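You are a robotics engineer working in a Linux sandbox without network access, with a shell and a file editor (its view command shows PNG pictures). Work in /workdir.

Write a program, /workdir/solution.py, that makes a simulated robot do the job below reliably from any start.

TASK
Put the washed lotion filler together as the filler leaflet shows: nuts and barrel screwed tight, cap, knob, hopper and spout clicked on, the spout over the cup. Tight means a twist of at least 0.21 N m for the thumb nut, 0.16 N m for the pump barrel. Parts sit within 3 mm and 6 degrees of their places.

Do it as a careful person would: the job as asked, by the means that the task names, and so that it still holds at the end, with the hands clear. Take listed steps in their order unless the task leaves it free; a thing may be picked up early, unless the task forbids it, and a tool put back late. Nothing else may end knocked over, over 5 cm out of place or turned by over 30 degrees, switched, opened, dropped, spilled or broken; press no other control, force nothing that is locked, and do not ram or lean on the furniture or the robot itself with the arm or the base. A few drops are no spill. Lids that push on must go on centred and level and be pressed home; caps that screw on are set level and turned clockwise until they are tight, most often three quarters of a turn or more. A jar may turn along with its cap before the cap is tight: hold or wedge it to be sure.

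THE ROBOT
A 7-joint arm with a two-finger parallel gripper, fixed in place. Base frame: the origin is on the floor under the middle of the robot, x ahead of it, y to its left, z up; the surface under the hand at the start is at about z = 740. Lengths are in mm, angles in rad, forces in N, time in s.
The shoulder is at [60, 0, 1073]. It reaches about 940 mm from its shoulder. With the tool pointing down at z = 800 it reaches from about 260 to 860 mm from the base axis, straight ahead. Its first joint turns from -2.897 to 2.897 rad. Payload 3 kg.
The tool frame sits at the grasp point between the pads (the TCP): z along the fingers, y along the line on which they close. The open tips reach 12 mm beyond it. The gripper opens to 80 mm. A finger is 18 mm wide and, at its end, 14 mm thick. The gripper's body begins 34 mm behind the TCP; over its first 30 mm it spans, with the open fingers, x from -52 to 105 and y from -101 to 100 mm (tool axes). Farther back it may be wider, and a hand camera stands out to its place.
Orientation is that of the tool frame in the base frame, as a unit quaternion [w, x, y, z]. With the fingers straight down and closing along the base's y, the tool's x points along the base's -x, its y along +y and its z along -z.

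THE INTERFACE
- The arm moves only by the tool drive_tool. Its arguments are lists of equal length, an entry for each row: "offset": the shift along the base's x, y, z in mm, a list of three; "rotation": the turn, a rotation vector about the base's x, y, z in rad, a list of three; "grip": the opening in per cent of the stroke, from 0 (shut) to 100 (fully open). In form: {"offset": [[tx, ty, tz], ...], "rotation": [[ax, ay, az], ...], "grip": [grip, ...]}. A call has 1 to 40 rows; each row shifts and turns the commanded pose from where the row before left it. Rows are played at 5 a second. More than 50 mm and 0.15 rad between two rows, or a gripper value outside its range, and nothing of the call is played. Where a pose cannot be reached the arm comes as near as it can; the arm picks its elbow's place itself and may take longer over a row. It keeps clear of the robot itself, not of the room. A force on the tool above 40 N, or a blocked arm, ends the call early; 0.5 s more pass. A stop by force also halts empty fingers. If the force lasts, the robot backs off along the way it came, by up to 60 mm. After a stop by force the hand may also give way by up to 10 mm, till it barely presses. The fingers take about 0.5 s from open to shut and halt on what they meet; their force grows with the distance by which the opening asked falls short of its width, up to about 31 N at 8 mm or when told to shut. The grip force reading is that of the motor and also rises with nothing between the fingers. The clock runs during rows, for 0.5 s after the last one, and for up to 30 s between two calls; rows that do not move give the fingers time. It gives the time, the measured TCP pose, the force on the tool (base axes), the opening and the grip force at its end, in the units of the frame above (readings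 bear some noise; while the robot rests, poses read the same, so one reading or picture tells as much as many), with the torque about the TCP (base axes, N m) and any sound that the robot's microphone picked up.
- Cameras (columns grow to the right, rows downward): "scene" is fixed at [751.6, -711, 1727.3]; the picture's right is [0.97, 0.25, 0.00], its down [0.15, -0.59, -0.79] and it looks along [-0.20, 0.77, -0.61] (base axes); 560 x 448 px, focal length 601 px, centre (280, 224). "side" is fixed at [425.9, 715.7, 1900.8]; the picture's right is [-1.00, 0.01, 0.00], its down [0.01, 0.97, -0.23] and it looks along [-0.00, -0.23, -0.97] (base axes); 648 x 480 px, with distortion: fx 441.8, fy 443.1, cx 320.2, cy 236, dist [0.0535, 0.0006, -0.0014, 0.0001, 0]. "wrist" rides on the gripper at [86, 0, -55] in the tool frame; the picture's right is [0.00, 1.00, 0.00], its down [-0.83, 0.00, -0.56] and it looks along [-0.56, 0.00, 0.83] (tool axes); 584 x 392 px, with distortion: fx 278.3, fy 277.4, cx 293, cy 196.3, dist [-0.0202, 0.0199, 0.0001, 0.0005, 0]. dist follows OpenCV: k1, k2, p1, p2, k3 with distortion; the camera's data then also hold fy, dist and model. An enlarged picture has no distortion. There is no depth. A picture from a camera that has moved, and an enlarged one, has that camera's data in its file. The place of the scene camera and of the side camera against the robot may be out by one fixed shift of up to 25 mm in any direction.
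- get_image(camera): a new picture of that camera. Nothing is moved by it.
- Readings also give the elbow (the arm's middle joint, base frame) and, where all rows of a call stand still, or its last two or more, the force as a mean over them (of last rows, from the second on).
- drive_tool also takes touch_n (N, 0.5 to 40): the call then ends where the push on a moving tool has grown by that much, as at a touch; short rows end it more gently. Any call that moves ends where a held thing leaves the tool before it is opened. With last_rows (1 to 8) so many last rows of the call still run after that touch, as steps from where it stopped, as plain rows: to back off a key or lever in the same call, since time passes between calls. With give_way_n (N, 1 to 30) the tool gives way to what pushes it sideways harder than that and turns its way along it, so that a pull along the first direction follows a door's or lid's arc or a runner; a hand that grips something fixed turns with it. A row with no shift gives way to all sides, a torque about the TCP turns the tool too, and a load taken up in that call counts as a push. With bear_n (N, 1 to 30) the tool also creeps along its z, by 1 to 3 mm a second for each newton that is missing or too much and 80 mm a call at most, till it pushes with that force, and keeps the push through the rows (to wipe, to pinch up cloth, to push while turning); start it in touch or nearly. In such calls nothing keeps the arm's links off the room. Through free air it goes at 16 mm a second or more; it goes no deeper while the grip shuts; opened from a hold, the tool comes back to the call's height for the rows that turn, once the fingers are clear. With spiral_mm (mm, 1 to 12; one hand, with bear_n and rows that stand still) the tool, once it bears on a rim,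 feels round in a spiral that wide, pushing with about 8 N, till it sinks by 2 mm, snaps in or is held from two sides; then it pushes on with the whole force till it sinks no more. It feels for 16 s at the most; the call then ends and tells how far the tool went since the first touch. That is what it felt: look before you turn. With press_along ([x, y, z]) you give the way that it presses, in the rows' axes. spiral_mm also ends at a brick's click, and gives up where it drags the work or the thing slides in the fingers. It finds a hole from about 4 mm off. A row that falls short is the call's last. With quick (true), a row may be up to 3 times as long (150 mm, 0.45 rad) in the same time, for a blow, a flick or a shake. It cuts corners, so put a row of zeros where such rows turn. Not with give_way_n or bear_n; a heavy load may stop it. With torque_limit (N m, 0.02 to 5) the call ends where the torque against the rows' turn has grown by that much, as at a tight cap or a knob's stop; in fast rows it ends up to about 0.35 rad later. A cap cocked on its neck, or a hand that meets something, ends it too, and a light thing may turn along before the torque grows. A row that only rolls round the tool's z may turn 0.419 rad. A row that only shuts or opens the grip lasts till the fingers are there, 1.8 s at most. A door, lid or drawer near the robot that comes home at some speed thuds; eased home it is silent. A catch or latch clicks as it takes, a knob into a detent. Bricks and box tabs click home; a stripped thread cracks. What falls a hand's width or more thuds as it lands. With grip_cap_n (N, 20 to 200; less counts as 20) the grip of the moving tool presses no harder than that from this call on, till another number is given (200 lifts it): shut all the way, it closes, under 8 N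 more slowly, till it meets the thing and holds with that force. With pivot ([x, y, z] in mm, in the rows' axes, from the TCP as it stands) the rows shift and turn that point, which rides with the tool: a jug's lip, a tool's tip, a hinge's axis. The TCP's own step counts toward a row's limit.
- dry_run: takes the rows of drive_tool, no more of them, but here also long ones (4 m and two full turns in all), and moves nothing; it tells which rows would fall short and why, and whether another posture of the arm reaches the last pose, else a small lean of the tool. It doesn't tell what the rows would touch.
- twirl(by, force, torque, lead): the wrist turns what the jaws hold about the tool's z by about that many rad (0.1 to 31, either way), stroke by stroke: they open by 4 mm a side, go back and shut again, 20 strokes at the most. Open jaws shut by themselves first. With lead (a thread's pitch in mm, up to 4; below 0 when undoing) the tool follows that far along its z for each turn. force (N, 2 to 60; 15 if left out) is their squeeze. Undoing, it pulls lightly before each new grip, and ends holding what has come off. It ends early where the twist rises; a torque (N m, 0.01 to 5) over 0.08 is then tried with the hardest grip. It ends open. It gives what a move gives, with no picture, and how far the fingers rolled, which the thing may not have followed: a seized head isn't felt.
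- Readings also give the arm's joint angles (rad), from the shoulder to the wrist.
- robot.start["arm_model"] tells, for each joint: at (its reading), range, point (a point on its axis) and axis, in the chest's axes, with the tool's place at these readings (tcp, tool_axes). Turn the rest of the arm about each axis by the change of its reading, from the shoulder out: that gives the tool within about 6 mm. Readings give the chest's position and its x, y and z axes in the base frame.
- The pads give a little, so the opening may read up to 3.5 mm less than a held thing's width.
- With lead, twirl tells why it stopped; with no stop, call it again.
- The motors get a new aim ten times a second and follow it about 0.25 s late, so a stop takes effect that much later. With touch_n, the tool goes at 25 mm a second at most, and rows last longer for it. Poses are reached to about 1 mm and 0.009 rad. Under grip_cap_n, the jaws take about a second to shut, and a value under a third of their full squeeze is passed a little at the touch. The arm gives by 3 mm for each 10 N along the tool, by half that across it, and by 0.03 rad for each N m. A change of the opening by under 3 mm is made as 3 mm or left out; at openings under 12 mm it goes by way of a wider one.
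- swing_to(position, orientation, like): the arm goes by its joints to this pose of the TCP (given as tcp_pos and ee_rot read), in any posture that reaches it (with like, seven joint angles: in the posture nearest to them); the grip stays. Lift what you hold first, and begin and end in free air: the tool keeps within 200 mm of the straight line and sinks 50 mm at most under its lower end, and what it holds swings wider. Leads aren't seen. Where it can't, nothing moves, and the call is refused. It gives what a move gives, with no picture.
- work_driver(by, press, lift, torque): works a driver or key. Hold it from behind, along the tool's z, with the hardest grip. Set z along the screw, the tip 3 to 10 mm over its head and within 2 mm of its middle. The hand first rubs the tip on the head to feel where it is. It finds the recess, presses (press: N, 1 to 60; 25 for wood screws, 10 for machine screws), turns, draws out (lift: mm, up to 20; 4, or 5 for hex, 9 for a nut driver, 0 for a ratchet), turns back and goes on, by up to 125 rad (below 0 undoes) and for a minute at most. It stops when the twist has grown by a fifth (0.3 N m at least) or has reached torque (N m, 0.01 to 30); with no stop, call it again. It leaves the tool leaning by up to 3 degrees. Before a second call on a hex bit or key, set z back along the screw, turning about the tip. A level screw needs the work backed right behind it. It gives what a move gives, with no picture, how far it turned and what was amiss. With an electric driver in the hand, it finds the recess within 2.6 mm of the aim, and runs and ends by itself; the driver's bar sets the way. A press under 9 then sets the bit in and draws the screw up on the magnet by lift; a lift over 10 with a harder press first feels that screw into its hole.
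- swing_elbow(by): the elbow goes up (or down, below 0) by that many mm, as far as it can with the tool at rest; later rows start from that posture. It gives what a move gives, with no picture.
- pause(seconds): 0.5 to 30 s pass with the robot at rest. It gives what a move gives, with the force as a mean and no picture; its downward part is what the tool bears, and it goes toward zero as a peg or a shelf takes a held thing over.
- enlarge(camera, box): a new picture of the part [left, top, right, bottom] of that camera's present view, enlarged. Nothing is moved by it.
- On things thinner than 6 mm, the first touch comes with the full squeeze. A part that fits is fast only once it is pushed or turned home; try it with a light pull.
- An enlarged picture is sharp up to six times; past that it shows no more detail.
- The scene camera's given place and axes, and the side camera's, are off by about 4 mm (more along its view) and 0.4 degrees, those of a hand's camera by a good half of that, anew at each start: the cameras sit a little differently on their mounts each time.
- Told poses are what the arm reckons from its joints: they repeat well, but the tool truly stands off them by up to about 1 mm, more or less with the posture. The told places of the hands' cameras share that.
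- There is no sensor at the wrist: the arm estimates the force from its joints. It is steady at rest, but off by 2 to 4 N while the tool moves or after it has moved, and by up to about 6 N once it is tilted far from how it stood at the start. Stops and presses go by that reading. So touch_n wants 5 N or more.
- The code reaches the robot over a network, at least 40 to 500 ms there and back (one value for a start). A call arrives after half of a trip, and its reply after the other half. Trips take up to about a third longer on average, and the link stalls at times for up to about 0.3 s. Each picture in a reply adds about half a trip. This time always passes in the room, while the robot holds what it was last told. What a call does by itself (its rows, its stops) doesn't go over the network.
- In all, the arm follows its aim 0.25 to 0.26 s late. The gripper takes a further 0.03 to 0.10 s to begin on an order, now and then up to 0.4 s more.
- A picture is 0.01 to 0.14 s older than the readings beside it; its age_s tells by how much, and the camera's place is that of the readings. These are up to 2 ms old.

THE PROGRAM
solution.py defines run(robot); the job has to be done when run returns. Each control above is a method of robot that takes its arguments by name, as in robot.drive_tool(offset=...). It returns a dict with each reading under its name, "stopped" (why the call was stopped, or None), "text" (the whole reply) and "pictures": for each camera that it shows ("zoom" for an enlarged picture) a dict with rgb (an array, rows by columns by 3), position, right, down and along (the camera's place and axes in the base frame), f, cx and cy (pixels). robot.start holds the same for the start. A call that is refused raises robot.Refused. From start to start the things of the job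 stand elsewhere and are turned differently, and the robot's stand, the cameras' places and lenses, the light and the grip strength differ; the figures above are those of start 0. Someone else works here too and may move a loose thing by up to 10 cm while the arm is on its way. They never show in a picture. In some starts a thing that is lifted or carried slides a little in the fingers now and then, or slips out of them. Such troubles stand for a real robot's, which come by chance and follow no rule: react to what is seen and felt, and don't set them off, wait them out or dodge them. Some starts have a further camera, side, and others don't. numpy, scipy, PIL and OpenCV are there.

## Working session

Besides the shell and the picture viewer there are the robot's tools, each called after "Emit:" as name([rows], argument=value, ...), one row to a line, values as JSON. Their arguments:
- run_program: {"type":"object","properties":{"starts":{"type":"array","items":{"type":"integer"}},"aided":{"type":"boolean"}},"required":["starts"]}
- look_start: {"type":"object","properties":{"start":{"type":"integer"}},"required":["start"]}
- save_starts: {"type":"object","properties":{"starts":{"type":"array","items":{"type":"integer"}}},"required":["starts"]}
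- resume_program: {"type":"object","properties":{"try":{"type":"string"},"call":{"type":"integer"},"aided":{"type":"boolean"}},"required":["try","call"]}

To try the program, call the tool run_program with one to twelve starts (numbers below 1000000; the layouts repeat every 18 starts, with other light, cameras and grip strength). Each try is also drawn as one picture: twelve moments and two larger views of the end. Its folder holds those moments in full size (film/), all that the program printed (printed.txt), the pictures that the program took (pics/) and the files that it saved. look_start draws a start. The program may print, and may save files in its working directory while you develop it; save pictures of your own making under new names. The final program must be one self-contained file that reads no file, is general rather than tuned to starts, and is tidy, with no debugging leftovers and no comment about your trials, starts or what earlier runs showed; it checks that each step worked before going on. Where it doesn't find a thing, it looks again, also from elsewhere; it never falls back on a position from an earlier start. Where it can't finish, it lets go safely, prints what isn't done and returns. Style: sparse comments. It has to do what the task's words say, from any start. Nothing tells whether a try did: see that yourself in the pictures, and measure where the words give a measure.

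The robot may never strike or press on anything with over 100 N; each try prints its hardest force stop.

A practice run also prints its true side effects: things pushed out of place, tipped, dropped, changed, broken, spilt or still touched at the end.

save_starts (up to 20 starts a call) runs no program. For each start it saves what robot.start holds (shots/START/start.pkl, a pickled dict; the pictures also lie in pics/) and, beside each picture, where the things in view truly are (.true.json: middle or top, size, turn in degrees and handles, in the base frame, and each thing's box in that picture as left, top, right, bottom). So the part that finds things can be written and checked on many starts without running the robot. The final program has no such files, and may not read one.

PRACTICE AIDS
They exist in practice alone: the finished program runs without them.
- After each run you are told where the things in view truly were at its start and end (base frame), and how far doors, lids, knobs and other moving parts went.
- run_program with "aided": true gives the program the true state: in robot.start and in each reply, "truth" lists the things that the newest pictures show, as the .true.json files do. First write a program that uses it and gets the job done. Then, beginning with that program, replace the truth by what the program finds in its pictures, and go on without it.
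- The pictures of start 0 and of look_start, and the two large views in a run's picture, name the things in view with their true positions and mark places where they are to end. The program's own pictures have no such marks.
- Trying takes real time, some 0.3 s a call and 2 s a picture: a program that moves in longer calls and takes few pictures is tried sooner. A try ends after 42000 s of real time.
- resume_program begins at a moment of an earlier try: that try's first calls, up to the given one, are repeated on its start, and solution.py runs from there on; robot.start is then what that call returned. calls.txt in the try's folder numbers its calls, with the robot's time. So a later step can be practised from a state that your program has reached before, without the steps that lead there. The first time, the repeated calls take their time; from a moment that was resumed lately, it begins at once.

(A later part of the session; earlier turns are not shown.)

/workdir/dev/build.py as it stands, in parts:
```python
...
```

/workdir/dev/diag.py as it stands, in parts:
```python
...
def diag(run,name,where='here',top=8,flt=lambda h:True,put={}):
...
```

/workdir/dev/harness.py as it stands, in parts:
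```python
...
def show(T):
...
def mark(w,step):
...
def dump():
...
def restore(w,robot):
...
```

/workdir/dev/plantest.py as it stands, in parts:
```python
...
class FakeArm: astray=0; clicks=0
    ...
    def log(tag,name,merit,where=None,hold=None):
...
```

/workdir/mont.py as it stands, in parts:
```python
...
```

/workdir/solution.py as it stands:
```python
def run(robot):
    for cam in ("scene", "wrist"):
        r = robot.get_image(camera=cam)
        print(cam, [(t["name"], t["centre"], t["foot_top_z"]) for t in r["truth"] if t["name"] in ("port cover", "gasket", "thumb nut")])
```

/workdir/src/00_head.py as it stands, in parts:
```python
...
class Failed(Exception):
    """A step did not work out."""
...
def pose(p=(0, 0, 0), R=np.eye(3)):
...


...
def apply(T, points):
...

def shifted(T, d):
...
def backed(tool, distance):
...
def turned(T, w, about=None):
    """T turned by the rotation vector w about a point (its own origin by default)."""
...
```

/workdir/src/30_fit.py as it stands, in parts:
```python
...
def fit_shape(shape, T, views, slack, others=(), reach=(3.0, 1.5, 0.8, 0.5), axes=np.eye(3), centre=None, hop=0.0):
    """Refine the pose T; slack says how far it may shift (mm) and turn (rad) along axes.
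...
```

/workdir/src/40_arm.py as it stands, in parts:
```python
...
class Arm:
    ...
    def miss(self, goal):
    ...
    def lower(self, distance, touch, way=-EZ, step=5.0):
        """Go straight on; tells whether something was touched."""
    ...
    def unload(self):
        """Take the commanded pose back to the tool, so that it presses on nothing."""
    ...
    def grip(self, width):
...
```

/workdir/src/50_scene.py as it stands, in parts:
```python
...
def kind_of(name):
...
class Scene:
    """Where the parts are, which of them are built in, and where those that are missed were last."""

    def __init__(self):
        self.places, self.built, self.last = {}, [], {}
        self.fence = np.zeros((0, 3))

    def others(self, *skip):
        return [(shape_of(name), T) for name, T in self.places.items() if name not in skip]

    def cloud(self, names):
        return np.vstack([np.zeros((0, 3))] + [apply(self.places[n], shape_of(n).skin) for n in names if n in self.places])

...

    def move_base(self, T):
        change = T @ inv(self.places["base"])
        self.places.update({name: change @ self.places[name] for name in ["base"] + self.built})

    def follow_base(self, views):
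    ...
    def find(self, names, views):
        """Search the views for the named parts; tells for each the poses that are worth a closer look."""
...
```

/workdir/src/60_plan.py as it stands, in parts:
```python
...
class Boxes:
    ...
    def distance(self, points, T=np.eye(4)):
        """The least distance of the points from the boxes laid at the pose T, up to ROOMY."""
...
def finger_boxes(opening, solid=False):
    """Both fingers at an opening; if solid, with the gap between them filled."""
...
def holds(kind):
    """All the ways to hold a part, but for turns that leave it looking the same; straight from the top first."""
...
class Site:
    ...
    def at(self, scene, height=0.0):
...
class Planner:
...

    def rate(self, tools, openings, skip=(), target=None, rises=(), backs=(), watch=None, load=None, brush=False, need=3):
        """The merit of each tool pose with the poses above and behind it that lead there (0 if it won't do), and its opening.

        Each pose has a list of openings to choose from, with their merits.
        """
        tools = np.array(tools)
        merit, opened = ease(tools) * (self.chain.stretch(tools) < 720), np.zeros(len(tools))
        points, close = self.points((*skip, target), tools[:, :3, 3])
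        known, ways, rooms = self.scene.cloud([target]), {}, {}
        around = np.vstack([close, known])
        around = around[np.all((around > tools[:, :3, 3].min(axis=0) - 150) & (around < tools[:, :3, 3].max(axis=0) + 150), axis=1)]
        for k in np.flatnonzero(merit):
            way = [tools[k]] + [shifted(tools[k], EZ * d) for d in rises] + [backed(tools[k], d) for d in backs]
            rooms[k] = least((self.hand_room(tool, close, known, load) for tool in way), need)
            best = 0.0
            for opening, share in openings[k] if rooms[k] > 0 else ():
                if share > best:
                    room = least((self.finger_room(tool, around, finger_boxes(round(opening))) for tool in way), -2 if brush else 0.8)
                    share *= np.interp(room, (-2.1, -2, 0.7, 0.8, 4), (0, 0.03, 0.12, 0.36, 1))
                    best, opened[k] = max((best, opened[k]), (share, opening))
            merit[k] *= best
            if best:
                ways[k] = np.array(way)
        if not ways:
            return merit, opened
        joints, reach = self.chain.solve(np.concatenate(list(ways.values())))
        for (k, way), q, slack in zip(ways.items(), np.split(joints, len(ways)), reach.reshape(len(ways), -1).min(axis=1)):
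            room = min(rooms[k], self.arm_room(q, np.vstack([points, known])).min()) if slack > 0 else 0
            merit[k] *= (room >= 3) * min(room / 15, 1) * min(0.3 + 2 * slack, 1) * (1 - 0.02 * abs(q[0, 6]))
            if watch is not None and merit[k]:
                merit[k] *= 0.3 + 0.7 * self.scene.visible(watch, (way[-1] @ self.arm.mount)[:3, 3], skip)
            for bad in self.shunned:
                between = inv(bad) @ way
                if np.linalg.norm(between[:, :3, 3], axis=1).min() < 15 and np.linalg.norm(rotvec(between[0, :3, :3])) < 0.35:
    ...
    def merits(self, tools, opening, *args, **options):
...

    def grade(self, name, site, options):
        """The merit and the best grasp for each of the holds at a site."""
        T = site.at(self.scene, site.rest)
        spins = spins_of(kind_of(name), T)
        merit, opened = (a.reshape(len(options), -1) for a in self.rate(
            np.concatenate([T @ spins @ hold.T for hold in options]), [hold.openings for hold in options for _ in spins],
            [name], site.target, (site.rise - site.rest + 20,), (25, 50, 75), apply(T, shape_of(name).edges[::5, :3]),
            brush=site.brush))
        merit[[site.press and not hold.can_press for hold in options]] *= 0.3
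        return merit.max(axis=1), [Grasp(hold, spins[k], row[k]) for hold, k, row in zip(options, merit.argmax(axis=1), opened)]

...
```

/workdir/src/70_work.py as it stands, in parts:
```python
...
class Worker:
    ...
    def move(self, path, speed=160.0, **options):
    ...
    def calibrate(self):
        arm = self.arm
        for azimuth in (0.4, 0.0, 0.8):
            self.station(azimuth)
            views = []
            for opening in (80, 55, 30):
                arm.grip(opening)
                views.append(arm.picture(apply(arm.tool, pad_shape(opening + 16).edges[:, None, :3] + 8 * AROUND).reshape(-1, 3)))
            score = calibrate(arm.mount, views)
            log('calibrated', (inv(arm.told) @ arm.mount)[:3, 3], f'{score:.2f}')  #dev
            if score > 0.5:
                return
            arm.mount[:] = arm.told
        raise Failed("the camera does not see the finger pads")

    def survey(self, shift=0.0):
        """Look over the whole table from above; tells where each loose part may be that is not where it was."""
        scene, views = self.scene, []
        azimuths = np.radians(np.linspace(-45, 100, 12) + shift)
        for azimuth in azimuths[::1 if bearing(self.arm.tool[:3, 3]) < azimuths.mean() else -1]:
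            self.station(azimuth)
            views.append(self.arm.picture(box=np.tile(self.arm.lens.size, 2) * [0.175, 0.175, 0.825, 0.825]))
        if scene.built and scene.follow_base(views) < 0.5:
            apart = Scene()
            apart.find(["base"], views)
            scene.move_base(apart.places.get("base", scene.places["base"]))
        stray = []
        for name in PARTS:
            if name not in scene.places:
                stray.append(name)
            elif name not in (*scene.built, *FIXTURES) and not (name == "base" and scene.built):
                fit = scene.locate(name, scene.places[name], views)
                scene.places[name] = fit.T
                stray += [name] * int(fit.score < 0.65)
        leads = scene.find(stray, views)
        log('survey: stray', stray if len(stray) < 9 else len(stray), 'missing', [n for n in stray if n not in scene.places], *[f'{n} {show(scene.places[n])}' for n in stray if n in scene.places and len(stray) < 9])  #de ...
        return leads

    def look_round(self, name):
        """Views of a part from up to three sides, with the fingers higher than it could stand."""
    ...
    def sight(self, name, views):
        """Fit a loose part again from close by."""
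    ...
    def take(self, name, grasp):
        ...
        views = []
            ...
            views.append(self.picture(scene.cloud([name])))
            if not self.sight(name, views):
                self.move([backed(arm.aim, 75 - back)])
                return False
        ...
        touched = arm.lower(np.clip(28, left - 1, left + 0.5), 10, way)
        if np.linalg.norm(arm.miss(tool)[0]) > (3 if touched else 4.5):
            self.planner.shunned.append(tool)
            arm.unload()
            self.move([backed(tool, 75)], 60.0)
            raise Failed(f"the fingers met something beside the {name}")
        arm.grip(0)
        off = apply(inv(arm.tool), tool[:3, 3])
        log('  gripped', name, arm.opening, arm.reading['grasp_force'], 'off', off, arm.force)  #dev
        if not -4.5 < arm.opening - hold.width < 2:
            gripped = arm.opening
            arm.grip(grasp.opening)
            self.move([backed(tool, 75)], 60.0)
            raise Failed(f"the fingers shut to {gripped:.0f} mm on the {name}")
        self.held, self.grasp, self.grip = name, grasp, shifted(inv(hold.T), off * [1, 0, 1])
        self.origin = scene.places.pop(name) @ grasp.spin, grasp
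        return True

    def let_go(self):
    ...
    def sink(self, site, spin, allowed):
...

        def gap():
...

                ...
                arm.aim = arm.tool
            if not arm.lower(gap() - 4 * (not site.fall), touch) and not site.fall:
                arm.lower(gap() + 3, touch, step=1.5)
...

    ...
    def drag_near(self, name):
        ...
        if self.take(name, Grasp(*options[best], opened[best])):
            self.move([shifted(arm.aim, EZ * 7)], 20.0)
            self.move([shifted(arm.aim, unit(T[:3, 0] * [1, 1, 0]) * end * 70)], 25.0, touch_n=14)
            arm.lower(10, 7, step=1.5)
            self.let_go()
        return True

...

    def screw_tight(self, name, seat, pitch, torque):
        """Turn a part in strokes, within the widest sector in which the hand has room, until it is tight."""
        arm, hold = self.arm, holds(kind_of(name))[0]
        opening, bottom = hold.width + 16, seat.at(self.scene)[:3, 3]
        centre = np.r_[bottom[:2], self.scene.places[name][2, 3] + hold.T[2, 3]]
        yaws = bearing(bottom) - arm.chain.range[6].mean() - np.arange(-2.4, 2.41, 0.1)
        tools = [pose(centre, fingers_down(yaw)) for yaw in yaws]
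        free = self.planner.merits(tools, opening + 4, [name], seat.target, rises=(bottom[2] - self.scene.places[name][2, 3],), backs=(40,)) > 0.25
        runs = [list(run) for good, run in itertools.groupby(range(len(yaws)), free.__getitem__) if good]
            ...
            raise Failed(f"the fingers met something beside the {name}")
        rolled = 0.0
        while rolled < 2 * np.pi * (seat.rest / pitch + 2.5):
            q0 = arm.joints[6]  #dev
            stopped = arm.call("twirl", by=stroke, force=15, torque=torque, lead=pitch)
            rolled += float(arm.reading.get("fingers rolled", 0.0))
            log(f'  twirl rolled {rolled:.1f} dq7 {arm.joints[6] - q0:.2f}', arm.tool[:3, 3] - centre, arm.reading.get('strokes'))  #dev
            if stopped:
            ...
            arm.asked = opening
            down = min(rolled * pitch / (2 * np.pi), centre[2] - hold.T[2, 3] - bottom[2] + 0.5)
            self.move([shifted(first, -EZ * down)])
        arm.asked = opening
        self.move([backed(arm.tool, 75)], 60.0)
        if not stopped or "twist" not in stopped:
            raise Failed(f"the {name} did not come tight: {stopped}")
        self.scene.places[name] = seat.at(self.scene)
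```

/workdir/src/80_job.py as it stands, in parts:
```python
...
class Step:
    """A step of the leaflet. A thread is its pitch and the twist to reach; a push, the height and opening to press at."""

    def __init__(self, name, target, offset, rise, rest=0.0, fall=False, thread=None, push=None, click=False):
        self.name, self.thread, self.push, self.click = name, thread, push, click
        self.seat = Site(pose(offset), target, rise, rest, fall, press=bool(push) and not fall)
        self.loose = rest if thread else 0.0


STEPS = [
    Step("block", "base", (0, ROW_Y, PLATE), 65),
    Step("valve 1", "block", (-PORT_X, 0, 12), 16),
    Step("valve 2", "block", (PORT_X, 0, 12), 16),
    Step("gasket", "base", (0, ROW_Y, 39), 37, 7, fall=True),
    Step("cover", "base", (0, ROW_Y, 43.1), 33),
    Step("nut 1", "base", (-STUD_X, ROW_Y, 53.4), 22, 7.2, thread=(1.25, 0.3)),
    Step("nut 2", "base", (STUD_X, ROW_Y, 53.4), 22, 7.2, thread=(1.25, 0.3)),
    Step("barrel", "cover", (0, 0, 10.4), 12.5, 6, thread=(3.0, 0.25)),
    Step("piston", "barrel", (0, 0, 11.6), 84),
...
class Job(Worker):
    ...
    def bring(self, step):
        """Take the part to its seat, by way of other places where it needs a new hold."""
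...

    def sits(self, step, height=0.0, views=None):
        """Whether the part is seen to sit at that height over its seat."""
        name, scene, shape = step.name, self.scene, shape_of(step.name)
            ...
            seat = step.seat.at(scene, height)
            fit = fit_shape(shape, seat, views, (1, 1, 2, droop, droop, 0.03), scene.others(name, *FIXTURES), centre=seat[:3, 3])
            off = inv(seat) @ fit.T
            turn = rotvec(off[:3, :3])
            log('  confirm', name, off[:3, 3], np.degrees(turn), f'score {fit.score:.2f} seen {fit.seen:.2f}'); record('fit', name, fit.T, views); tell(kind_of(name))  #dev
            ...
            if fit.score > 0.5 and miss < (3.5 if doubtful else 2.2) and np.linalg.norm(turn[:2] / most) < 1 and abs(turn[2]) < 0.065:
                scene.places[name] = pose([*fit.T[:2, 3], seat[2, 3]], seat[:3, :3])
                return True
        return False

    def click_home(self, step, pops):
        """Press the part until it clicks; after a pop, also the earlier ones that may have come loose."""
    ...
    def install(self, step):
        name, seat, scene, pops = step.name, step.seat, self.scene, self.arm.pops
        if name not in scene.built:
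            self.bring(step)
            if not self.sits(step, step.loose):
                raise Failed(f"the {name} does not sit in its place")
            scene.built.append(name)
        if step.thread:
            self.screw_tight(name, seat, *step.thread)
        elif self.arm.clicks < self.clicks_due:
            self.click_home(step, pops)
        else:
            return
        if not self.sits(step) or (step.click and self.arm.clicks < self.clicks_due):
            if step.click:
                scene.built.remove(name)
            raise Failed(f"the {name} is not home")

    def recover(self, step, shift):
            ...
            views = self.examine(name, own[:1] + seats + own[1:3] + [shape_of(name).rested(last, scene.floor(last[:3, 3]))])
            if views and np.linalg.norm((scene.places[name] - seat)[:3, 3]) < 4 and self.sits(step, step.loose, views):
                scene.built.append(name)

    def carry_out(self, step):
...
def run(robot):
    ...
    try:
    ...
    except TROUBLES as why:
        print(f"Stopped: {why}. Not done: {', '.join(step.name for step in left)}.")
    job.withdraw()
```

```bash
cd /workdir && W=200 python3 dev/brief.py 043_start135 | head -40; cat dev/harness.py
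```

```text
##### 043_start135 layout 9
 31 : doubtful barrel 0.70 [725.03 327.97 763.73] z[-72.92 68.43 0. ] yaw46.8 | 0.26 [391.46 -362.38 739.99] z[0. 0. 100.] yaw-31.5 | 0.18 [298.82 505.55 751. ] z[0. 0. 100.] yaw3.6 |
 33 block: plan block merit 0.00 seat None
 49 block: plan block merit 0.03 seat [-18. , 0. , 30.99], 0.6, [12.0, 12.0], [0.03]
 97 valve 1: sight valve 1 [66.46 695.37 744.83] z[0. 0. 100.] yaw60.2 moved [0.43 -3.67 -0.16] score 0.07 seen 1.00
 97 valve 1: !! valve 1: the valve 1 is not where it was
 125 valve 1: survey: stray ['cover', 'gasket', 'valve 1', 'valve 2', 'nut 2'] missing [] cover [225.95 772.81 752.94] z[0. 0. 100.] yaw-48.3 gasket [167.93 721.13 752.93] z[0. 0. 100.] yaw-48.5 valve 1 [51. 753.91
 242 gasket: in hand gasket [0.13 -0.04 4.76] [-0.06 -0.06 0.03] score 0.97 seen 0.56
 295 nut 1: !! nut 1: the fingers met something beside the nut 1
 323 nut 1: survey: stray [] missing []
 343 nut 1: !! nut 1: the fingers shut to 34 mm on the nut 1
 370 nut 1: survey: stray [] missing []
 388 nut 1: gripped nut 1 32.6 27.2 off [0.36 -0.88 2.8 ] [-1.44 -1.3 5.62]
 390 nut 1: !! nut 1: the fingers shut to 33 mm on the nut 1
 417 nut 1: survey: stray [] missing []
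 437 nut 1: !! nut 1: the fingers shut to 34 mm on the nut 1
 465 nut 1: survey: stray [] missing []
 485 nut 1: !! nut 1: the fingers shut to 33 mm on the nut 1
 513 nut 1: survey: stray [] missing []
 532 nut 1: gripped nut 1 32.6 26.9 off [0.03 -0.97 2.73] [-0.81 -2.22 5.14]
 534 nut 1: !! nut 1: the fingers shut to 33 mm on the nut 1
 561 nut 1: survey: stray [] missing []
 580 nut 1: !! nut 1: the fingers met something beside the nut 1
 607 nut 1: survey: stray [] missing []
 626 nut 1: gripped nut 1 34.3 27.0 off [0.8 -0.86 2.89] [-0.12 -3.8 6.32]
 628 nut 1: !! nut 1: the fingers shut to 34 mm on the nut 1
 655 nut 1: survey: stray [] missing []
 674 nut 1: gripped nut 1 32.6 27.2 off [0.02 -1.32 2.71] [-0.26 -3. 4.6 ]
 676 nut 1: !! nut 1: the fingers shut to 33 mm on the nut 1
 703 nut 1: survey: stray [] missing []
 730 nut 1: !! nut 1: the fingers shut to 34 mm on the nut 1
 730 nut 1: !! Stopped: gave up on the nut 1. Not done: nut 1, nut 2, barrel, piston, cap, collar, knob, cup, spout, hopper, lid.
     | end 733 calls 1718 s, cpu 255

import pickle,base64,zlib,sys,time,json,io,traceback
np.set_printoptions(precision=2,suppress=True,linewidth=200)
STATE=pickle.loads(zlib.decompress(base64.b64decode(STATE))) if STATE else None
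NAMES={'filler base':'base','valve block':'block','check valve':'valve','port cover':'cover','thumb nut':'nut','pump barrel':'barrel','barrel cap':'cap','dose collar':'collar','plunger knob':'knob','drip cup':'cup','hopper lid':'lid'}
class Tap:
    def __init__(self,robot):
        self.r=robot; self.n=STATE['call'] if STATE else 0; self.Refused=robot.Refused; self.start=dict(robot.start); self.clock=0; self.truth=robot.start.get('truth')
        if STATE:
            for k,v in STATE['start'].items(): self.start[k]=v
    def __getattr__(self,name):
        def f(**k):
            self.n+=1
            out=getattr(self.r,name)(**k)
            self.clock=out.get('clock',self.clock)
            if 'joint angles' in out: JOINTS.append((self.n,name,out['joint angles']))
            if out.get('truth'): self.truth=out['truth']
            st=out.get('stopped') or ''
            if st and 'as much as was asked' not in st or 'heard' in out or name=='drive_tool' and set(out)-set(SKIP)-PLAIN or 'bear_n' in k:
                log('   >',name,{a:b for a,b in k.items() if a not in('offset','rotation','grip')},'|',' '.join(l for l in out['text'].split('\n') if l.split(':')[0] not in SKIP)[:420])
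            return out
        return f
SKIP=('clock','tcp_pos','ee_rot','joint angles','elbow','chest position','chest axes','grasp_force','truth',"joints allow a turn about the tool's z of",'stops so far','ft_torque')
PLAIN={'stopped','text','ft_force','mean force','ft_torque','opening','pictures'}
LAG=False; VERBOSE=False; ONCE=False; TAP=None; MARKS={}; JOINTS=[]; FITS=[]; LOG=open('log.txt','w'); say=print
def log(*a): say(f'[{TAP.n} {TAP.clock:.0f}s]',*a,file=LOG,flush=True)
def print(*a): log('!!',*a); say(f'[{TAP.n}]',*a)
def show(T):
    return f'{T[:3,3]} z{T[:3,2]*100} yaw{np.degrees(bearing(T[:3,0])):.1f}'
def record(tag,name,T,views):
    FITS.append((tag,name,T.copy(),[(v.call,v.tool,v.mount.copy(),v.opening) for v in views]))
def mark(w,step):
    s=TAP.start; lens=s['pictures']['wrist']
    keep={k:s[k] for k in('arm_model','chest position','chest axes','tcp_pos')}
    keep['pictures']={'wrist':{**lens,'rgb':np.zeros(lens['rgb'].shape,np.uint8)}}
    plain=lambda o:{k:v for k,v in vars(o).items() if k not in('arm','scene','chain','robot','reading','planner','lens','hold','grasp','origin')}
    MARKS[step]=zlib.compress(pickle.dumps(dict(call=TAP.n,step=step,start=keep,worker=plain(w),scene=plain(w.scene),arm=plain(w.arm),joints=w.arm.joints,tool=w.arm.tool)))
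    log('== mark',step,f'cpu {time.process_time():.0f}'); dump()
def dump():
    pickle.dump(JOINTS,open('joints.pkl','wb'))
    pickle.dump(MARKS,open('marks.pkl','wb')); pickle.dump(FITS,open('fits.pkl','wb'))
def restore(w,robot):
    for k in('worker','scene','arm'): vars(w if k=='worker' else getattr(w,k)).update(STATE[k])
    w.arm.reading=robot.start
    if 'built' in STATE['worker']: w.scene.built=STATE['worker']['built']
    if 'tcp_pos' not in robot.start: w.arm.rows([],rest=1)
def tell(*names):
    for t in TAP.truth or []:
        n=NAMES.get(t['name'],t['name'])
        if n in names: log('   truth',n,t['centre'],t['foot_top_z'],'yaw',t['yaw'],'tilt',t['tilt'],{k:v for k,v in t.items() if k not in('name','centre','size','yaw','tilt','foot_top_z','box')} or '')
def keep_view(view,picture):
    view.call=TAP.n
    pickle.dump(dict(f=picture['f'],cx=picture['cx'],cy=picture['cy'],png=cv2.imencode('.jpg',view.rgb,[cv2.IMWRITE_JPEG_QUALITY,97,cv2.IMWRITE_JPEG_SAMPLING_FACTOR,cv2.IMWRITE_JPEG_SAMPLING_FACTOR_444])[1],tool=view.tool,mount=view.mount.copy(),opening=view.opening),open(f'v{TAP.n:04d}.pkl','wb'))
```

```bash
cd /workdir && grep -H -E "limit at (392|524|56|45) N" runs/0*/log.txt | cut -c1-120; for r in 031_start44:160:170 031_start37:165:173 041_start114:420:426 041_start125:680:686; do IFS=: read a b c <<< $r; echo "## $a"; awk -F'[][ ]+' -v A=$b -v B=$c '$2>=A && $2<=B' runs/$a/log.txt | cut -c1-220; done
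```

```text
runs/031_start37/log.txt:[172 287s]    > drive_tool {} | ft_force: [-3.3, 7.3, -0.6] opening: 49.8 stopped in row 2: the
runs/031_start44/log.txt:[167 335s]    > drive_tool {'touch_n': 7} | ft_force: [0.5, 0.3, -4.3] opening: 49.8 stopped in
runs/031_start44/log.txt:[168 337s]    > drive_tool {'touch_n': 12} | ft_force: [0.8, 0.7, -1.3] opening: 50.1 stopped i
runs/041_start114/log.txt:[425 1270s]    > drive_tool {} | ft_force: [1.5, -1.6, 7.2] mean force: [-0.63, 0.12, 15.11] o
## 031_start44
[161 326s] travel [238.59 543.9  848.02] tops [847. 848.] miss [1.54 0.57] astray 66
[162 326s]   target base [76. -2. 20.] [-51.  57.  20.] moved [0.11 0.19 0.05] yaw 64.87 score 0.82 seen 0.34
[163 329s] travel [289.42 487.28 848.07] tops [847. 848.] miss [1.57 0.61] astray 61
[164 329s]   in hand cover [-0.    0.01 -0.03] [-0.01 -0.03  0.  ] score 0.90 seen 0.56
[165 331s]   trim [ 0.05 -0.32  0.  ] [-0.58 -1.24  0.4 ]
[167 335s]    > drive_tool {'touch_n': 7} | ft_force: [0.5, 0.3, -4.3] opening: 49.8 stopped in row 5: the force on the tool passed its limit at 392 N (the readings are from after the stop); the commanded pose is now the
[167 335s]   sink gap 3.41 off [1.98 0.75] [ 0.5  0.3 -4.3]
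[168 337s]    > drive_tool {'touch_n': 12} | ft_force: [0.8, 0.7, -1.3] opening: 50.1 stopped in row 5: the force on the tool passed its limit at 45 N (the readings are from after the stop); the commanded pose is now the
[168 337s]   sink gap 0.81 off [2.48 0.85] [ 0.8  0.7 -1.3]
## 031_start37
[165 279s] travel [344.81 422.29 880.53] tops [853. 881.] miss [0.74 0.18] astray 79
[166 279s]   target base [ 8. 76. 20.] [ -8. -76.  50.] moved [-1.22 -2.5  -0.18] yaw -162.38 score 0.84 seen 0.18
[167 281s] travel [351.26 495.61 850.36] tops [875. 850.] miss [0.61 0.39] astray 95
[168 281s]   in hand cover [-0.   -0.02  0.  ] [-0.   -0.   -0.01] score 0.92 seen 0.78
[169 282s]   trim [-0.19  0.29  0.  ] [0.91 0.29 1.54]
[171 286s]    > drive_tool {'touch_n': 7} | ft_force: [-3.4, -0.2, -1.6] opening: 49.8 stopped in row 5: the force on the tool changed by as much as was asked; the commanded pose now lies on the row's line, as far along 
[171 286s]   sink gap -0.67 off [0.37 0.13] [-3.4 -0.2 -1.6]
[172 287s]    > drive_tool {} | ft_force: [-3.3, 7.3, -0.6] opening: 49.8 stopped in row 2: the force on the tool passed its limit at 524 N (the readings are from after the stop); the commanded pose is now the measured o
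## 041_start114
[421 1264s] travel [ 500.98 -186.47  799.21] tops [939. 939.] miss [0.85 0.34] astray 37
[422 1264s]   in hand barrel [-0.06  0.01  0.01] [-0.   -0.09 -0.03] score 0.89 seen 0.64
[423 1266s]   trim [ 0.33 -0.45  0.  ] [ 2.65 -1.72  0.  ]
[425 1270s]    > drive_tool {} | ft_force: [1.5, -1.6, 7.2] mean force: [-0.63, 0.12, 15.11] opening: 0.0 stopped in row 1: the force on the tool passed its limit at 56 N (the readings are from after the stop); the comma
[425 1270s] !! DROP barrel at [ 504. -188.  795.] opening 0.0
[425 1270s]   trim [-2.57  1.95  0.  ] [2.13 7.2  0.  ]
[426 1272s]   trim [-0.47  0.55  0.  ] [-0.82 -3.72  0.  ]
[426 1272s] !! barrel: the barrel slipped out of the fingers
## 041_start125
[681 1731s] travel [ 56.05 734.85 795.81] tops [1014. 1014.] miss [2.12 0.41] astray 71
[682 1731s]   in hand spout [ 0.02  0.01 -0.02] [ 0.18  0.07 -0.3 ] score 0.88 seen 0.70
[683 1733s]   trim [-1.22  0.28  0.  ] [4.28 1.   0.  ]
[685 1736s]    > drive_tool {} | ft_force: [-0.7, -1.1, 1.3] mean force: [-0.85, 0.19, 3.91] opening: 0.0 stopped in row 1: the force on the tool passed its limit at 40 N (the readings are from after the stop); the comma
[685 1736s] !! DROP spout at [ 56. 735. 781.] opening 0.0
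[685 1736s]   trim [-0.12 -0.62  0.  ] [1.55 1.72 0.  ]
[686 1738s]   trim [ 0.18 -0.52  0.  ] [-8.39  2.86  0.  ]
[686 1738s] !! spout: the spout slipped out of the fingers
```

```bash
cd /workdir && rm -rf old/src_043 && cp -r src old/src_043 && python3 - <<'EOF'
import re
def sub(f, a, b, n=1):
    s=open(f).read()
    assert s.count(a)==n, (f, a, s.count(a))
    open(f,'w').write(s.replace(a,b))

f='src/50_scene.py'
sub(f,'''    """Where the parts are, which of them are built in, and where those that are missed were last."""

    def __init__(self):
        self.places, self.built, self.last = {}, [], {}''','''    """Where the parts are, on what those sit that are built in, and where those that are missed were last."""

    def __init__(self):
        self.places, self.built, self.last = {}, {}, {}''')
sub(f,'''    def move_base(self, T):
        change = T @ inv(self.places["base"])
        self.places.update({name: change @ self.places[name] for name in ["base"] + self.built})
''','''    def build_in(self, name, seat, height):
        self.built[name], self.places[name] = (seat.target, shifted(seat.local, EZ * height)), seat.at(self, height)

    def move_base(self, T):
        self.places["base"] = T
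        for name, (target, local) in self.built.items():
            self.places[name] = self.places[target] @ local

    def follow_trays(self):
        """Keep the rack and the rails on their trays."""
        trays = [self.places.setdefault(name, self.last.get(name)) for name in FIXTURES[:2]]
        for name in FIXTURES[2:]:
            self.places[name] = min((turned(T, EZ * turn) for T in trays for turn in (0, np.pi)),
                                    key=lambda T: np.linalg.norm((T - self.places[name]) * [100, 100, 0, 1]))
''')

f='src/60_plan.py'
sub(f,'''    def rate(self, tools, openings, skip=(), target=None, rises=(), backs=(), watch=None, load=None, brush=False, need=3):
        """The merit of each tool pose with the poses above and behind it that lead there (0 if it won't do), and its opening.

        Each pose has a list of openings to choose from, with their merits.
        """''','''    def rate(self, tools, openings, skip=(), target=None, rises=(), backs=(), watch=None, load=None, brush=False, need=3,
             widths=None):
        """The merit of each tool pose with the poses above and behind it that lead there (0 if it won't do), and its opening.

        Each pose has a list of openings to choose from, with their merits, and may have a width that the fingers shut to.
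        """''')
sub(f,'''            if best:
                ways[k] = np.array(way)
''','''            if best:
                ways[k] = np.array(way)
            if best and widths:
                merit[k] *= np.interp(finger_boxes(round(widths[k])).distance(around, tools[k]), (-2, 0), (0.03, 1))
''')
sub(f,'''            brush=site.brush))
''','''            brush=site.brush, widths=[hold.width for hold in options for _ in spins]))
''')
sub(f,'''    def grade(self, name, site, options):''','''    def regrade(self, name, grasp):
        """The merit of a grasp on a part as it now lies."""
        tool = self.scene.places[name] @ grasp.spin @ grasp.hold.T
        return self.merits([tool], grasp.opening, [name], backs=(25,), brush=True, widths=[grasp.hold.width])[0]

    def grade(self, name, site, options):''')

f='src/70_work.py'
sub(f,'''            elif name not in (*scene.built, *FIXTURES) and not (name == "base" and scene.built):''','''            elif name not in scene.built and not (name == "base" and scene.built):''')
sub(f,'''                stray += [name] * int(fit.score < 0.65)
        leads = scene.find(stray, views)
''','''                stray += [name] * int(fit.score < 0.65)
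                log('  tray', show(fit.T), f'{fit.score:.2f}') if 'tray' in name else 0  #dev
        leads = scene.find(stray, views)
        if "rack" in scene.places:
            scene.follow_trays()
''')
sub(f,'''        views = []
        for back in (75, 34):''','''        views, merit = [], self.planner.regrade(name, grasp)
        for back in (75, 34):''')
sub(f,'''            if not self.sight(name, views):
                self.move([backed(arm.aim, 75 - back)])''','''            if not self.sight(name, views) or self.planner.regrade(name, grasp) < 0.35 * merit:
                log('!! replan', name, f'{merit:.2f} -> {self.planner.regrade(name, grasp):.2f}')  #dev
                self.move([backed(arm.aim, 75 - back)])''')
sub(f,'''        if np.linalg.norm(arm.miss(tool)[0]) > (3 if touched else 4.5):
            self.planner.shunned.append(tool)
            arm.unload()
            self.move([backed(tool, 75)], 60.0)
            raise Failed(f"the fingers met something beside the {name}")
        arm.grip(0)
        off = apply(inv(arm.tool), tool[:3, 3])
        log('  gripped', name, arm.opening, arm.reading['grasp_force'], 'off', off, arm.force)  #dev
        if not -4.5 < arm.opening - hold.width < 2:
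            gripped = arm.opening
            arm.grip(grasp.opening)
            self.move([backed(tool, 75)], 60.0)
            raise Failed(f"the fingers shut to {gripped:.0f} mm on the {name}")
        self.held, self.grasp, self.grip = name, grasp, shifted(inv(hold.T), off * [1, 0, 1])
        self.origin = scene.places.pop(name) @ grasp.spin, grasp
        return True
''','''        if np.linalg.norm(arm.miss(tool)[0]) > (3 if touched else 4.5):
            trouble = f"the fingers met something beside the {name}"
            arm.unload()
        else:
            arm.grip(0)
            off = apply(inv(arm.tool), tool[:3, 3])
            log('  gripped', name, arm.opening, arm.reading['grasp_force'], 'off', off, arm.force)  #dev
            if -4.5 < arm.opening - hold.width < 2:
                self.held, self.grasp, self.grip = name, grasp, shifted(inv(hold.T), off * [1, 0, 1])
                self.origin = scene.places.pop(name) @ grasp.spin, grasp
                return True
            trouble = f"the fingers shut to {arm.opening:.0f} mm on the {name}"
            arm.grip(grasp.opening)
        self.planner.shunned += [tool, turned(tool, way * np.pi)]
        self.move([backed(tool, 75)], 60.0)
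        raise Failed(trouble)
''')
sub(f,'''            if not arm.lower(gap() - 4 * (not site.fall), touch) and not site.fall:''','''            if not arm.lower(gap() - 4 * (not site.fall), touch, step=2.5 if self.held == "cover" else 5) and not site.fall:''')
sub(f,'''            self.move([shifted(arm.aim, EZ * 7)], 20.0)''','''            self.move([shifted(arm.aim, EZ * 14)], 20.0)''')
sub(f,'''            arm.lower(10, 7, step=1.5)
            self.let_go()''','''            arm.lower(17, 7, step=1.5)
            self.let_go()''')
sub(f,'''    def screw_tight(self, name, seat, pitch, torque):
        """Turn a part in strokes, within the widest sector in which the hand has room, until it is tight."""
        arm, hold = self.arm, holds(kind_of(name))[0]
        opening, bottom = hold.width + 16, seat.at(self.scene)[:3, 3]
        centre = np.r_[bottom[:2], self.scene.places[name][2, 3] + hold.T[2, 3]]
''','''    def screw(self, name, seat, pitch, torque, turns=None):
        """Turn a part in strokes, within the widest sector that has room, until it is tight or by so many turns.

        Tells how high it should then stand over its seat.
        """
        arm, hold = self.arm, holds(kind_of(name))[0]
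        opening, bottom = hold.width + 16, seat.at(self.scene)[:3, 3]
        height = self.scene.places[name][2, 3] - bottom[2]
        centre = bottom + EZ * (height + hold.T[2, 3])
''')
sub(f,'''rises=(bottom[2] - self.scene.places[name][2, 3],), backs=(40,)) > 0.25''','''rises=(-height,), backs=(40,)) > 0.25''')
sub(f,'''        rolled = 0.0
        while rolled < 2 * np.pi * (seat.rest / pitch + 2.5):''','''        done = 0.0
        while done < (turns or seat.rest / pitch + 2.5):''')
sub(f,'''            rolled += float(arm.reading.get("fingers rolled", 0.0))
            log(f'  twirl rolled {rolled:.1f} dq7''','''            done += float(arm.reading.get("fingers rolled", 0.0)) / (2 * np.pi)
            log(f'  twirl rolled {done * 2 * np.pi:.1f} dq7''')
sub(f,'''            down = min(rolled * pitch / (2 * np.pi), centre[2] - hold.T[2, 3] - bottom[2] + 0.5)
            self.move([shifted(first, -EZ * down)])
''','''            self.move([shifted(first, -EZ * min(done * pitch, height + 0.5))])
''')
sub(f,'''        if not stopped or "twist" not in stopped:
            raise Failed(f"the {name} did not come tight: {stopped}")
        self.scene.places[name] = seat.at(self.scene)
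''','''        if stopped and "twist" in stopped:
            return 0.0
        if stopped or not turns:
            raise Failed(f"the {name} did not come tight: {stopped}")
        return max(height - (done - 0.8) * pitch, 0.0)
''')

f='src/80_job.py'
sub(f,'''    """A step of the leaflet. A thread is its pitch and the twist to reach; a push, the height and opening to press at."""
''','''    """A step of the leaflet.

    A thread is its pitch, the twist to reach and, for a part that is only started, the number of turns.
    A push is the height and the opening to press at.
    """
''')
sub(f,'''    Step("nut 1", "base", (-STUD_X, ROW_Y, 53.4), 22, 7.2, thread=(1.25, 0.3)),
    Step("nut 2", "base", (STUD_X, ROW_Y, 53.4), 22, 7.2, thread=(1.25, 0.3)),
''','''    # The first nut holds its end of the cover down while the second one is tightened.
    Step("nut 1", "base", (-STUD_X, ROW_Y, 53.4), 22, 7.2, thread=(1.25, 0.3, 2.5)),
    Step("nut 2", "base", (STUD_X, ROW_Y, 53.4), 22, 7.2, thread=(1.25, 0.3)),
    Step("nut 1", "base", (-STUD_X, ROW_Y, 53.4), 22, 7.2, thread=(1.25, 0.3)),
''')
sub(f,'''    def sits(self, step, height=0.0, views=None):
        """Whether the part is seen to sit at that height over its seat."""''','''    def confirm(self, step, height, views=None):
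        """Count the part as built in if it is seen to sit at that height over its seat; tells whether it is."""''')
sub(f,'''            fit = fit_shape(shape, seat, views, (1, 1, 2, droop, droop, 0.03), scene.others(name, *FIXTURES), centre=seat[:3, 3])
''','''            fit = fit_shape(shape, seat, views, (1, 1, 2, droop, droop, 0.03), scene.others(name, *FIXTURES),
                            centre=seat[:3, 3], hop=2.0 * doubtful)
''')
sub(f,'''                scene.places[name] = pose([*fit.T[:2, 3], seat[2, 3]], seat[:3, :3])
''','''                scene.build_in(name, step.seat, height)
                scene.places[name][:2, 3] = fit.T[:2, 3]
''')
sub(f,'''        name, seat, scene, pops = step.name, step.seat, self.scene, self.arm.pops
        if name not in scene.built:
            self.bring(step)
            if not self.sits(step, step.loose):
                raise Failed(f"the {name} does not sit in its place")
            scene.built.append(name)
        if step.thread:
            self.screw_tight(name, seat, *step.thread)
        elif self.arm.clicks < self.clicks_due:
            self.click_home(step, pops)
        else:
            return
        if not self.sits(step) or (step.click and self.arm.clicks < self.clicks_due):
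            if step.click:
                scene.built.remove(name)
            raise Failed(f"the {name} is not home")
''','''        name, scene, pops, height = step.name, self.scene, self.arm.pops, 0.0
        if name not in scene.built:
            self.bring(step)
            if not self.confirm(step, step.loose):
                raise Failed(f"the {name} does not sit in its place")
        if step.thread:
            height = self.screw(name, step.seat, *step.thread)
            scene.build_in(name, step.seat, height)
        elif self.arm.clicks < self.clicks_due:
            self.click_home(step, pops)
        else:
            return
        if not self.confirm(step, height) or (step.click and self.arm.clicks < self.clicks_due):
            if step.click:
                del scene.built[name]
            raise Failed(f"the {name} is not home")
''')
sub(f,'''            if views and np.linalg.norm((scene.places[name] - seat)[:3, 3]) < 4 and self.sits(step, step.loose, views):
                scene.built.append(name)
''','''            if views and np.linalg.norm((scene.places[name] - seat)[:3, 3]) < 4:
                self.confirm(step, step.loose, views)
''')
sub(f,'''{', '.join(step.name for step in left)}.")''','''{', '.join(dict.fromkeys(step.name for step in left))}.")''')
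EOF
cat > dev/job.py <<'EOF'
_init,_ready,_carry=Job.__init__,Job.get_ready,Job.carry_out
LABELS=[s.name+('b' if any(t.name==s.name for t in STEPS[:k]) else '') for k,s in enumerate(STEPS)]
def ready(self):
    if STATE:
        restore(self,TAP.r)
        if isinstance(self.scene.built,list): self.scene.built={s.name:(s.seat.target,s.seat.local) for s in STEPS if s.name in self.scene.built}
    else: _ready(self)
def carry(self,step):
    k=STEPS.index(step)
    if STATE and k<LABELS.index(STATE['step']): return
    mark(self,LABELS[k])
    if LABELS[k]==STOP: raise Failed('dev stop')
    _carry(self,step)
Job.get_ready,Job.carry_out=ready,carry
_run=run
def run(robot):
    global TAP
    TAP=Tap(robot)
    try: _run(TAP)
    except Exception: log(traceback.format_exc()); raise
    finally: dump(); say('end',TAP.n,'calls',round(TAP.clock),'s, cpu',round(time.process_time()))
EOF
grep -n "built" dev/*.py | cut -c1-200; cat dev/plantest.py
```

```text
dev/diag.py:5:    arm=FakeArm(); arm.chain=Chain(m['start']); arm.mount=m['arm']['mount']; sc=Scene(); vars(sc).update(m['scene']); sc.built=m['worker'].get('built',sc.built); arm.tool=m['tool']; arm.
dev/diag.py:12:        sc.places[st.name]=st.seat.at(sc); sc.built.append(st.name)
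dev/harness.py:45:    if 'built' in STATE['worker']: w.scene.built=STATE['worker']['built']
dev/job.py:6:        if isinstance(self.scene.built,list): self.scene.built={s.name:(s.seat.target,s.seat.local) for s in STEPS if s.name in self.scene.built}
dev/plantest.py:41:        sc.built.append(st.name)
exec(open('/workdir/dev/dv.py').read())
import time
S=pickle.load(open('/workdir/dev/scenes.pkl','rb'))
class FakeArm: astray=0; clicks=0
def setup(run):
    arm=FakeArm(); arm.chain=Chain(S[run]['start']); arm.mount=S[run]['mount']; sc=Scene(); sc.places={k:v.copy() for k,v in S[run]['places'].items()}; sc.furnish()
    return arm,sc,Planner(arm,sc)
def simulate(run,rng=None,routes=True):
    global log
    arm,sc,pl=setup(run); out=[]; t0=time.time()
    def log(tag,name,merit,where=None,hold=None):
        if hold is None: out.append(f'{name} 0'); return
        m=float(merit[6:])
        if m>0.3 and where=='seat': return
        out.append(f'{name} {merit[6:]}'+('' if where=='seat' else ' port' if 'cover' in where else ' park')+(f' l{hold[1]}' if hold[1] else '')+(f' op{min(hold[2]):.0f}' if min(hold[2])<11 else '')+(f' x{hold[0][0]:.0f}' if abs(hold[0][0])>10 else '')+(f' tube{-hold[0][1]:.0f}' if hold[0][1]<-12 and name=='spout' else ''))
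    job=Job.__new__(Job); job.arm,job.scene,job.planner=arm,sc,pl
    def goto(T,opening,load=None):
        if routes:
            try: pl.route(T,opening,load)
            except Failed: out.append('NOROUTE')
        arm.tool=T; arm.joints=arm.chain.solve(T[None])[0][0]
    moved=set()
    def carry(name,first,site,last):
        if rng is not None and name not in moved and rng.random()<0.5:
            moved.add(name); displace(sc,name,rng); return False
        T=sc.places[name]@first.spin@first.hold.T; goto(backed(T,75),first.opening); sc.places.pop(name); arm.tool=shifted(T,EZ*35)
        goto(site.at(sc,site.rise+20)@last.spin@last.hold.T,last.hold.width,(shape_of(name),inv(last.hold.T)))
        sc.places[name]=site.at(sc)@last.spin; arm.tool=backed(site.at(sc,site.rest)@last.spin@last.hold.T,75); arm.joints=arm.chain.solve(arm.tool[None])[0][0]; return True
    job.carry=carry; job.let_go=lambda:0; job.stand_clear=lambda:0; job.press=lambda f:0
    arm.tool=pose(heading(1.)*660+EZ*1100,fingers_down(1+np.pi/2,-0.6)); arm.joints=arm.chain.solve(arm.tool[None])[0][0]
    def drag(name):
        T=sc.places[name]
        if np.linalg.norm(T[:2,3])<780: return False
        sc.places[name]=shifted(T,-np.sign(T[:3,0]@T[:3,3])*T[:3,0]*70); out.append(f'DRAG {np.linalg.norm(T[:2,3]):.0f}'); return True
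    job.drag_near=drag
    for st in STEPS:
        t=time.time()
        try: job.bring(st)
        except Failed as e:
            out.append('FAILED '+str(e)); pickle.dump((run,st.name,sc.places),open(f'/tmp/fail_{run}_{st.name}_{int(t)%100000}.pkl','wb')); out.append(str(int(t)%100000))
        sc.built.append(st.name)
        if time.time()-t>15: out.append(f'({st.name} {time.time()-t:.0f}s)')
        sc.places[st.name]=st.seat.at(sc)
    print(int(run.split('start')[1])%18,f'{time.time()-t0:.0f}s',' | '.join(out),flush=True)
def displace(sc,name,rng):
    old=sc.places.pop(name); shape=shape_of(name); P=sc.cloud(list(sc.places))
    for _ in range(200):
        T=turned(shifted(old,heading(rng.uniform(0,7))*rng.uniform(40,100)),EZ*rng.uniform(-.5,.5),apply(old,shape.middle)); skin=apply(T,shape.skin); fl=sc.floor(skin)
        if fl.max()>TRAY or np.ptp(fl)>0 or np.linalg.norm(T[:2,3])>max(800,np.linalg.norm(old[:2,3])): continue
        T=shape.rested(T,fl[0]); skin=apply(T,shape.skin)
        if cKDTree(np.vstack([P,sc.fence])[:,:2]).query(skin[:,:2])[0].min()>8: sc.places[name]=T; return
    sc.places[name]=old
if __name__=='__main__':
    runs=[a for a in sys.argv[1:] if a in S] or list(S); opt=dict(a.split('=') for a in sys.argv[1:] if '=' in a)
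    if 'half' in opt: runs=runs[int(opt['half'])::2]
    for run in runs: simulate(run,np.random.default_rng([int(opt['seed']),int(run.split('start')[1])]) if 'seed' in opt else None)
```

```bash
cd /workdir && export OMP_NUM_THREADS=1 && python3 - <<'EOF'
s=open('dev/plantest.py').read()
s=s.replace("""        t=time.time()
        try: job.bring(st)""","""        t=time.time()
        if st.name in sc.built: continue
        try: job.bring(st)""").replace("sc.built.append(st.name)","sc.build_in(st.name,st.seat,0)")
open('dev/plantest.py','w').write(s)
s=open('dev/diag.py').read()
s=s.replace("sc.places[st.name]=st.seat.at(sc); sc.built.append(st.name)","sc.build_in(st.name,st.seat,0)")
open('dev/diag.py','w').write(s)
EOF
head -c 900 dev/dv.py; (timeout 550 python3 dev/plantest.py half=0 > /tmp/p0.txt 2>&1 &) ; timeout 550 python3 dev/plantest.py half=1 > /tmp/p1.txt 2>&1; sleep 15; cat /tmp/p0.txt /tmp/p1.txt | sort -n | cut -c1-330
```

```text
import sys,glob,pickle,json,os
sys.path.insert(0,'/workdir')
from mont import mont
for f in sorted(glob.glob('/workdir/src/*.py')): exec(compile(open(f).read(),f,'exec'))
np.set_printoptions(precision=2,suppress=True,linewidth=200)
def campose(p): return pose(p['position'],Rotation.from_matrix(np.array([p['right'],p['down'],p['along']]).T).as_matrix())
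def load(run):
    d=pickle.load(open(f'/workdir/runs/{run}/data.pkl','rb')); s=d['start']
    told=inv(pose(s['tcp_pos'],Rotation.from_matrix(np.array(s['arm_model']['tool_axes']).T).as_matrix()))@campose(s['pictures']['wrist'])
    mount=told.copy(); V=[]
    for l in d['log']:
        v=View(l['pic'],campose(l['pic'])@inv(told),mount,l['opening']); v.tag=l['tag']; v.q=l['q']; V.append(v)
    return d,V,mount
def tpose(t):
    T=pose(t['centre'],rot(EZ*np.radians(t['yaw']))); T[2,3]=t['foot_top_z'][0]; return T
def draw(view,items,k=1.0,0 19s spout 0.04 park l1.57 | spout 0.05 port l0.82 | spout 0.08 port l0.2 tube31 | spout 0.09 l0.82
1 26s gasket 0.25 op7 x45 | barrel 0 | hopper 1.00 park | barrel 0.10 park l1.57 | spout 0.03 park l1.57 | spout 0.03 port l1.1 | spout 0.06 port l0.36 tube49 | spout 0.15 l0.82
2 16s barrel 0 | piston 1.00 park | barrel 0 | hopper 1.00 park | barrel 0.22 l1.3 | spout 0.05 port l0.82 | spout 0.09 port l0.2 tube49 | spout 0.30 l0.72
3 17s block 0.12 op4 | barrel 0.10 park l1.57 | spout 0.04 park l1.57 | spout 0.05 port l0.82 | spout 0.08 port l0.2 tube49 | spout 0.23 l0.72
5 11s barrel 0.12 park l1.57 | spout 0.07 park l1.57 tube19 | spout 0.16 l0.82
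6 18s barrel 0 | hopper 1.00 park | barrel 0.11 park l1.57 | spout 0.05 port l0.95 | spout 0.08 port l0.2 tube31 | spout 0.18 l0.82
8 16s barrel 0.25 l1.1 | spout 0.04 park l1.57 tube19 | spout 0.05 port l0.82 | spout 0.08 l0.2 tube49
9 23s block 0 | DRAG 884 | block 0.03 l0.6 x-18 | DRAG 856 | barrel 0.08 park l1.57 | spout 0.03 park l1.57 | spout 0.04 port l1.1 | spout 0.07 l0.33 tube49
12 11s barrel 0.11 park l1.57 | spout 0.24 l0.82 | hopper 0.17 l1.1
13 27s barrel 0 | hopper 1.00 park | barrel 0.16 l1.1 | cup 0.27 l0.33 | spout 0.02 park l1.57 | spout 0.02 port l1.1 | spout 0.04 port l0.82 | spout 0.07 l0.2 tube49
15 29s barrel 0.09 park l1.57 | spout 0.01 park l1.57 | spout 0.02 port l1.1 | spout 0.03 port l0.33 tube49 | spout 0.06 l0.33 tube49 | (spout 19s)
17 17s barrel 0.11 park l1.85 | spout 0.03 park l1.3 | spout 0.03 port l0.82 | spout 0.06 l0.46 tube49 | hopper 0.11 l0.95
```

```bash
cd /workdir && export OMP_NUM_THREADS=1 && sed 's/^if __name__==.__main__.:/_r=Planner.rate\nPlanner.rate=lambda s,*a,widths=None,**k:_r(s,*a,**k)\nif True:/' dev/plantest.py > /tmp/pt_old.py && (timeout 550 python3 /tmp/pt_old.py half=0 > /tmp/q0.txt 2>&1 &) ; timeout 550 python3 /tmp/pt_old.py half=1 > /tmp/q1.txt 2>&1; sleep 15; diff <(cat /tmp/p0.txt /tmp/p1.txt | sort -n | cut -d' ' -f1,3-) <(cat /tmp/q0.txt /tmp/q1.txt | sort -n | cut -d' ' -f1,3-) | cut -c1-300; python3 dev/build.py job
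```

```text
11c11
< 15 barrel 0.09 park l1.57 | spout 0.01 park l1.57 | spout 0.02 port l1.1 | spout 0.03 port l0.33 tube49 | spout 0.06 l0.33 tube49 | (spout 19s)
---
> 15 barrel 0.09 park l1.57 | spout 0.01 park l1.57 | spout 0.02 port l1.1 | spout 0.03 port l0.33 tube49 | spout 0.06 l0.33 tube49 | (spout 20s)
2225 lines
```

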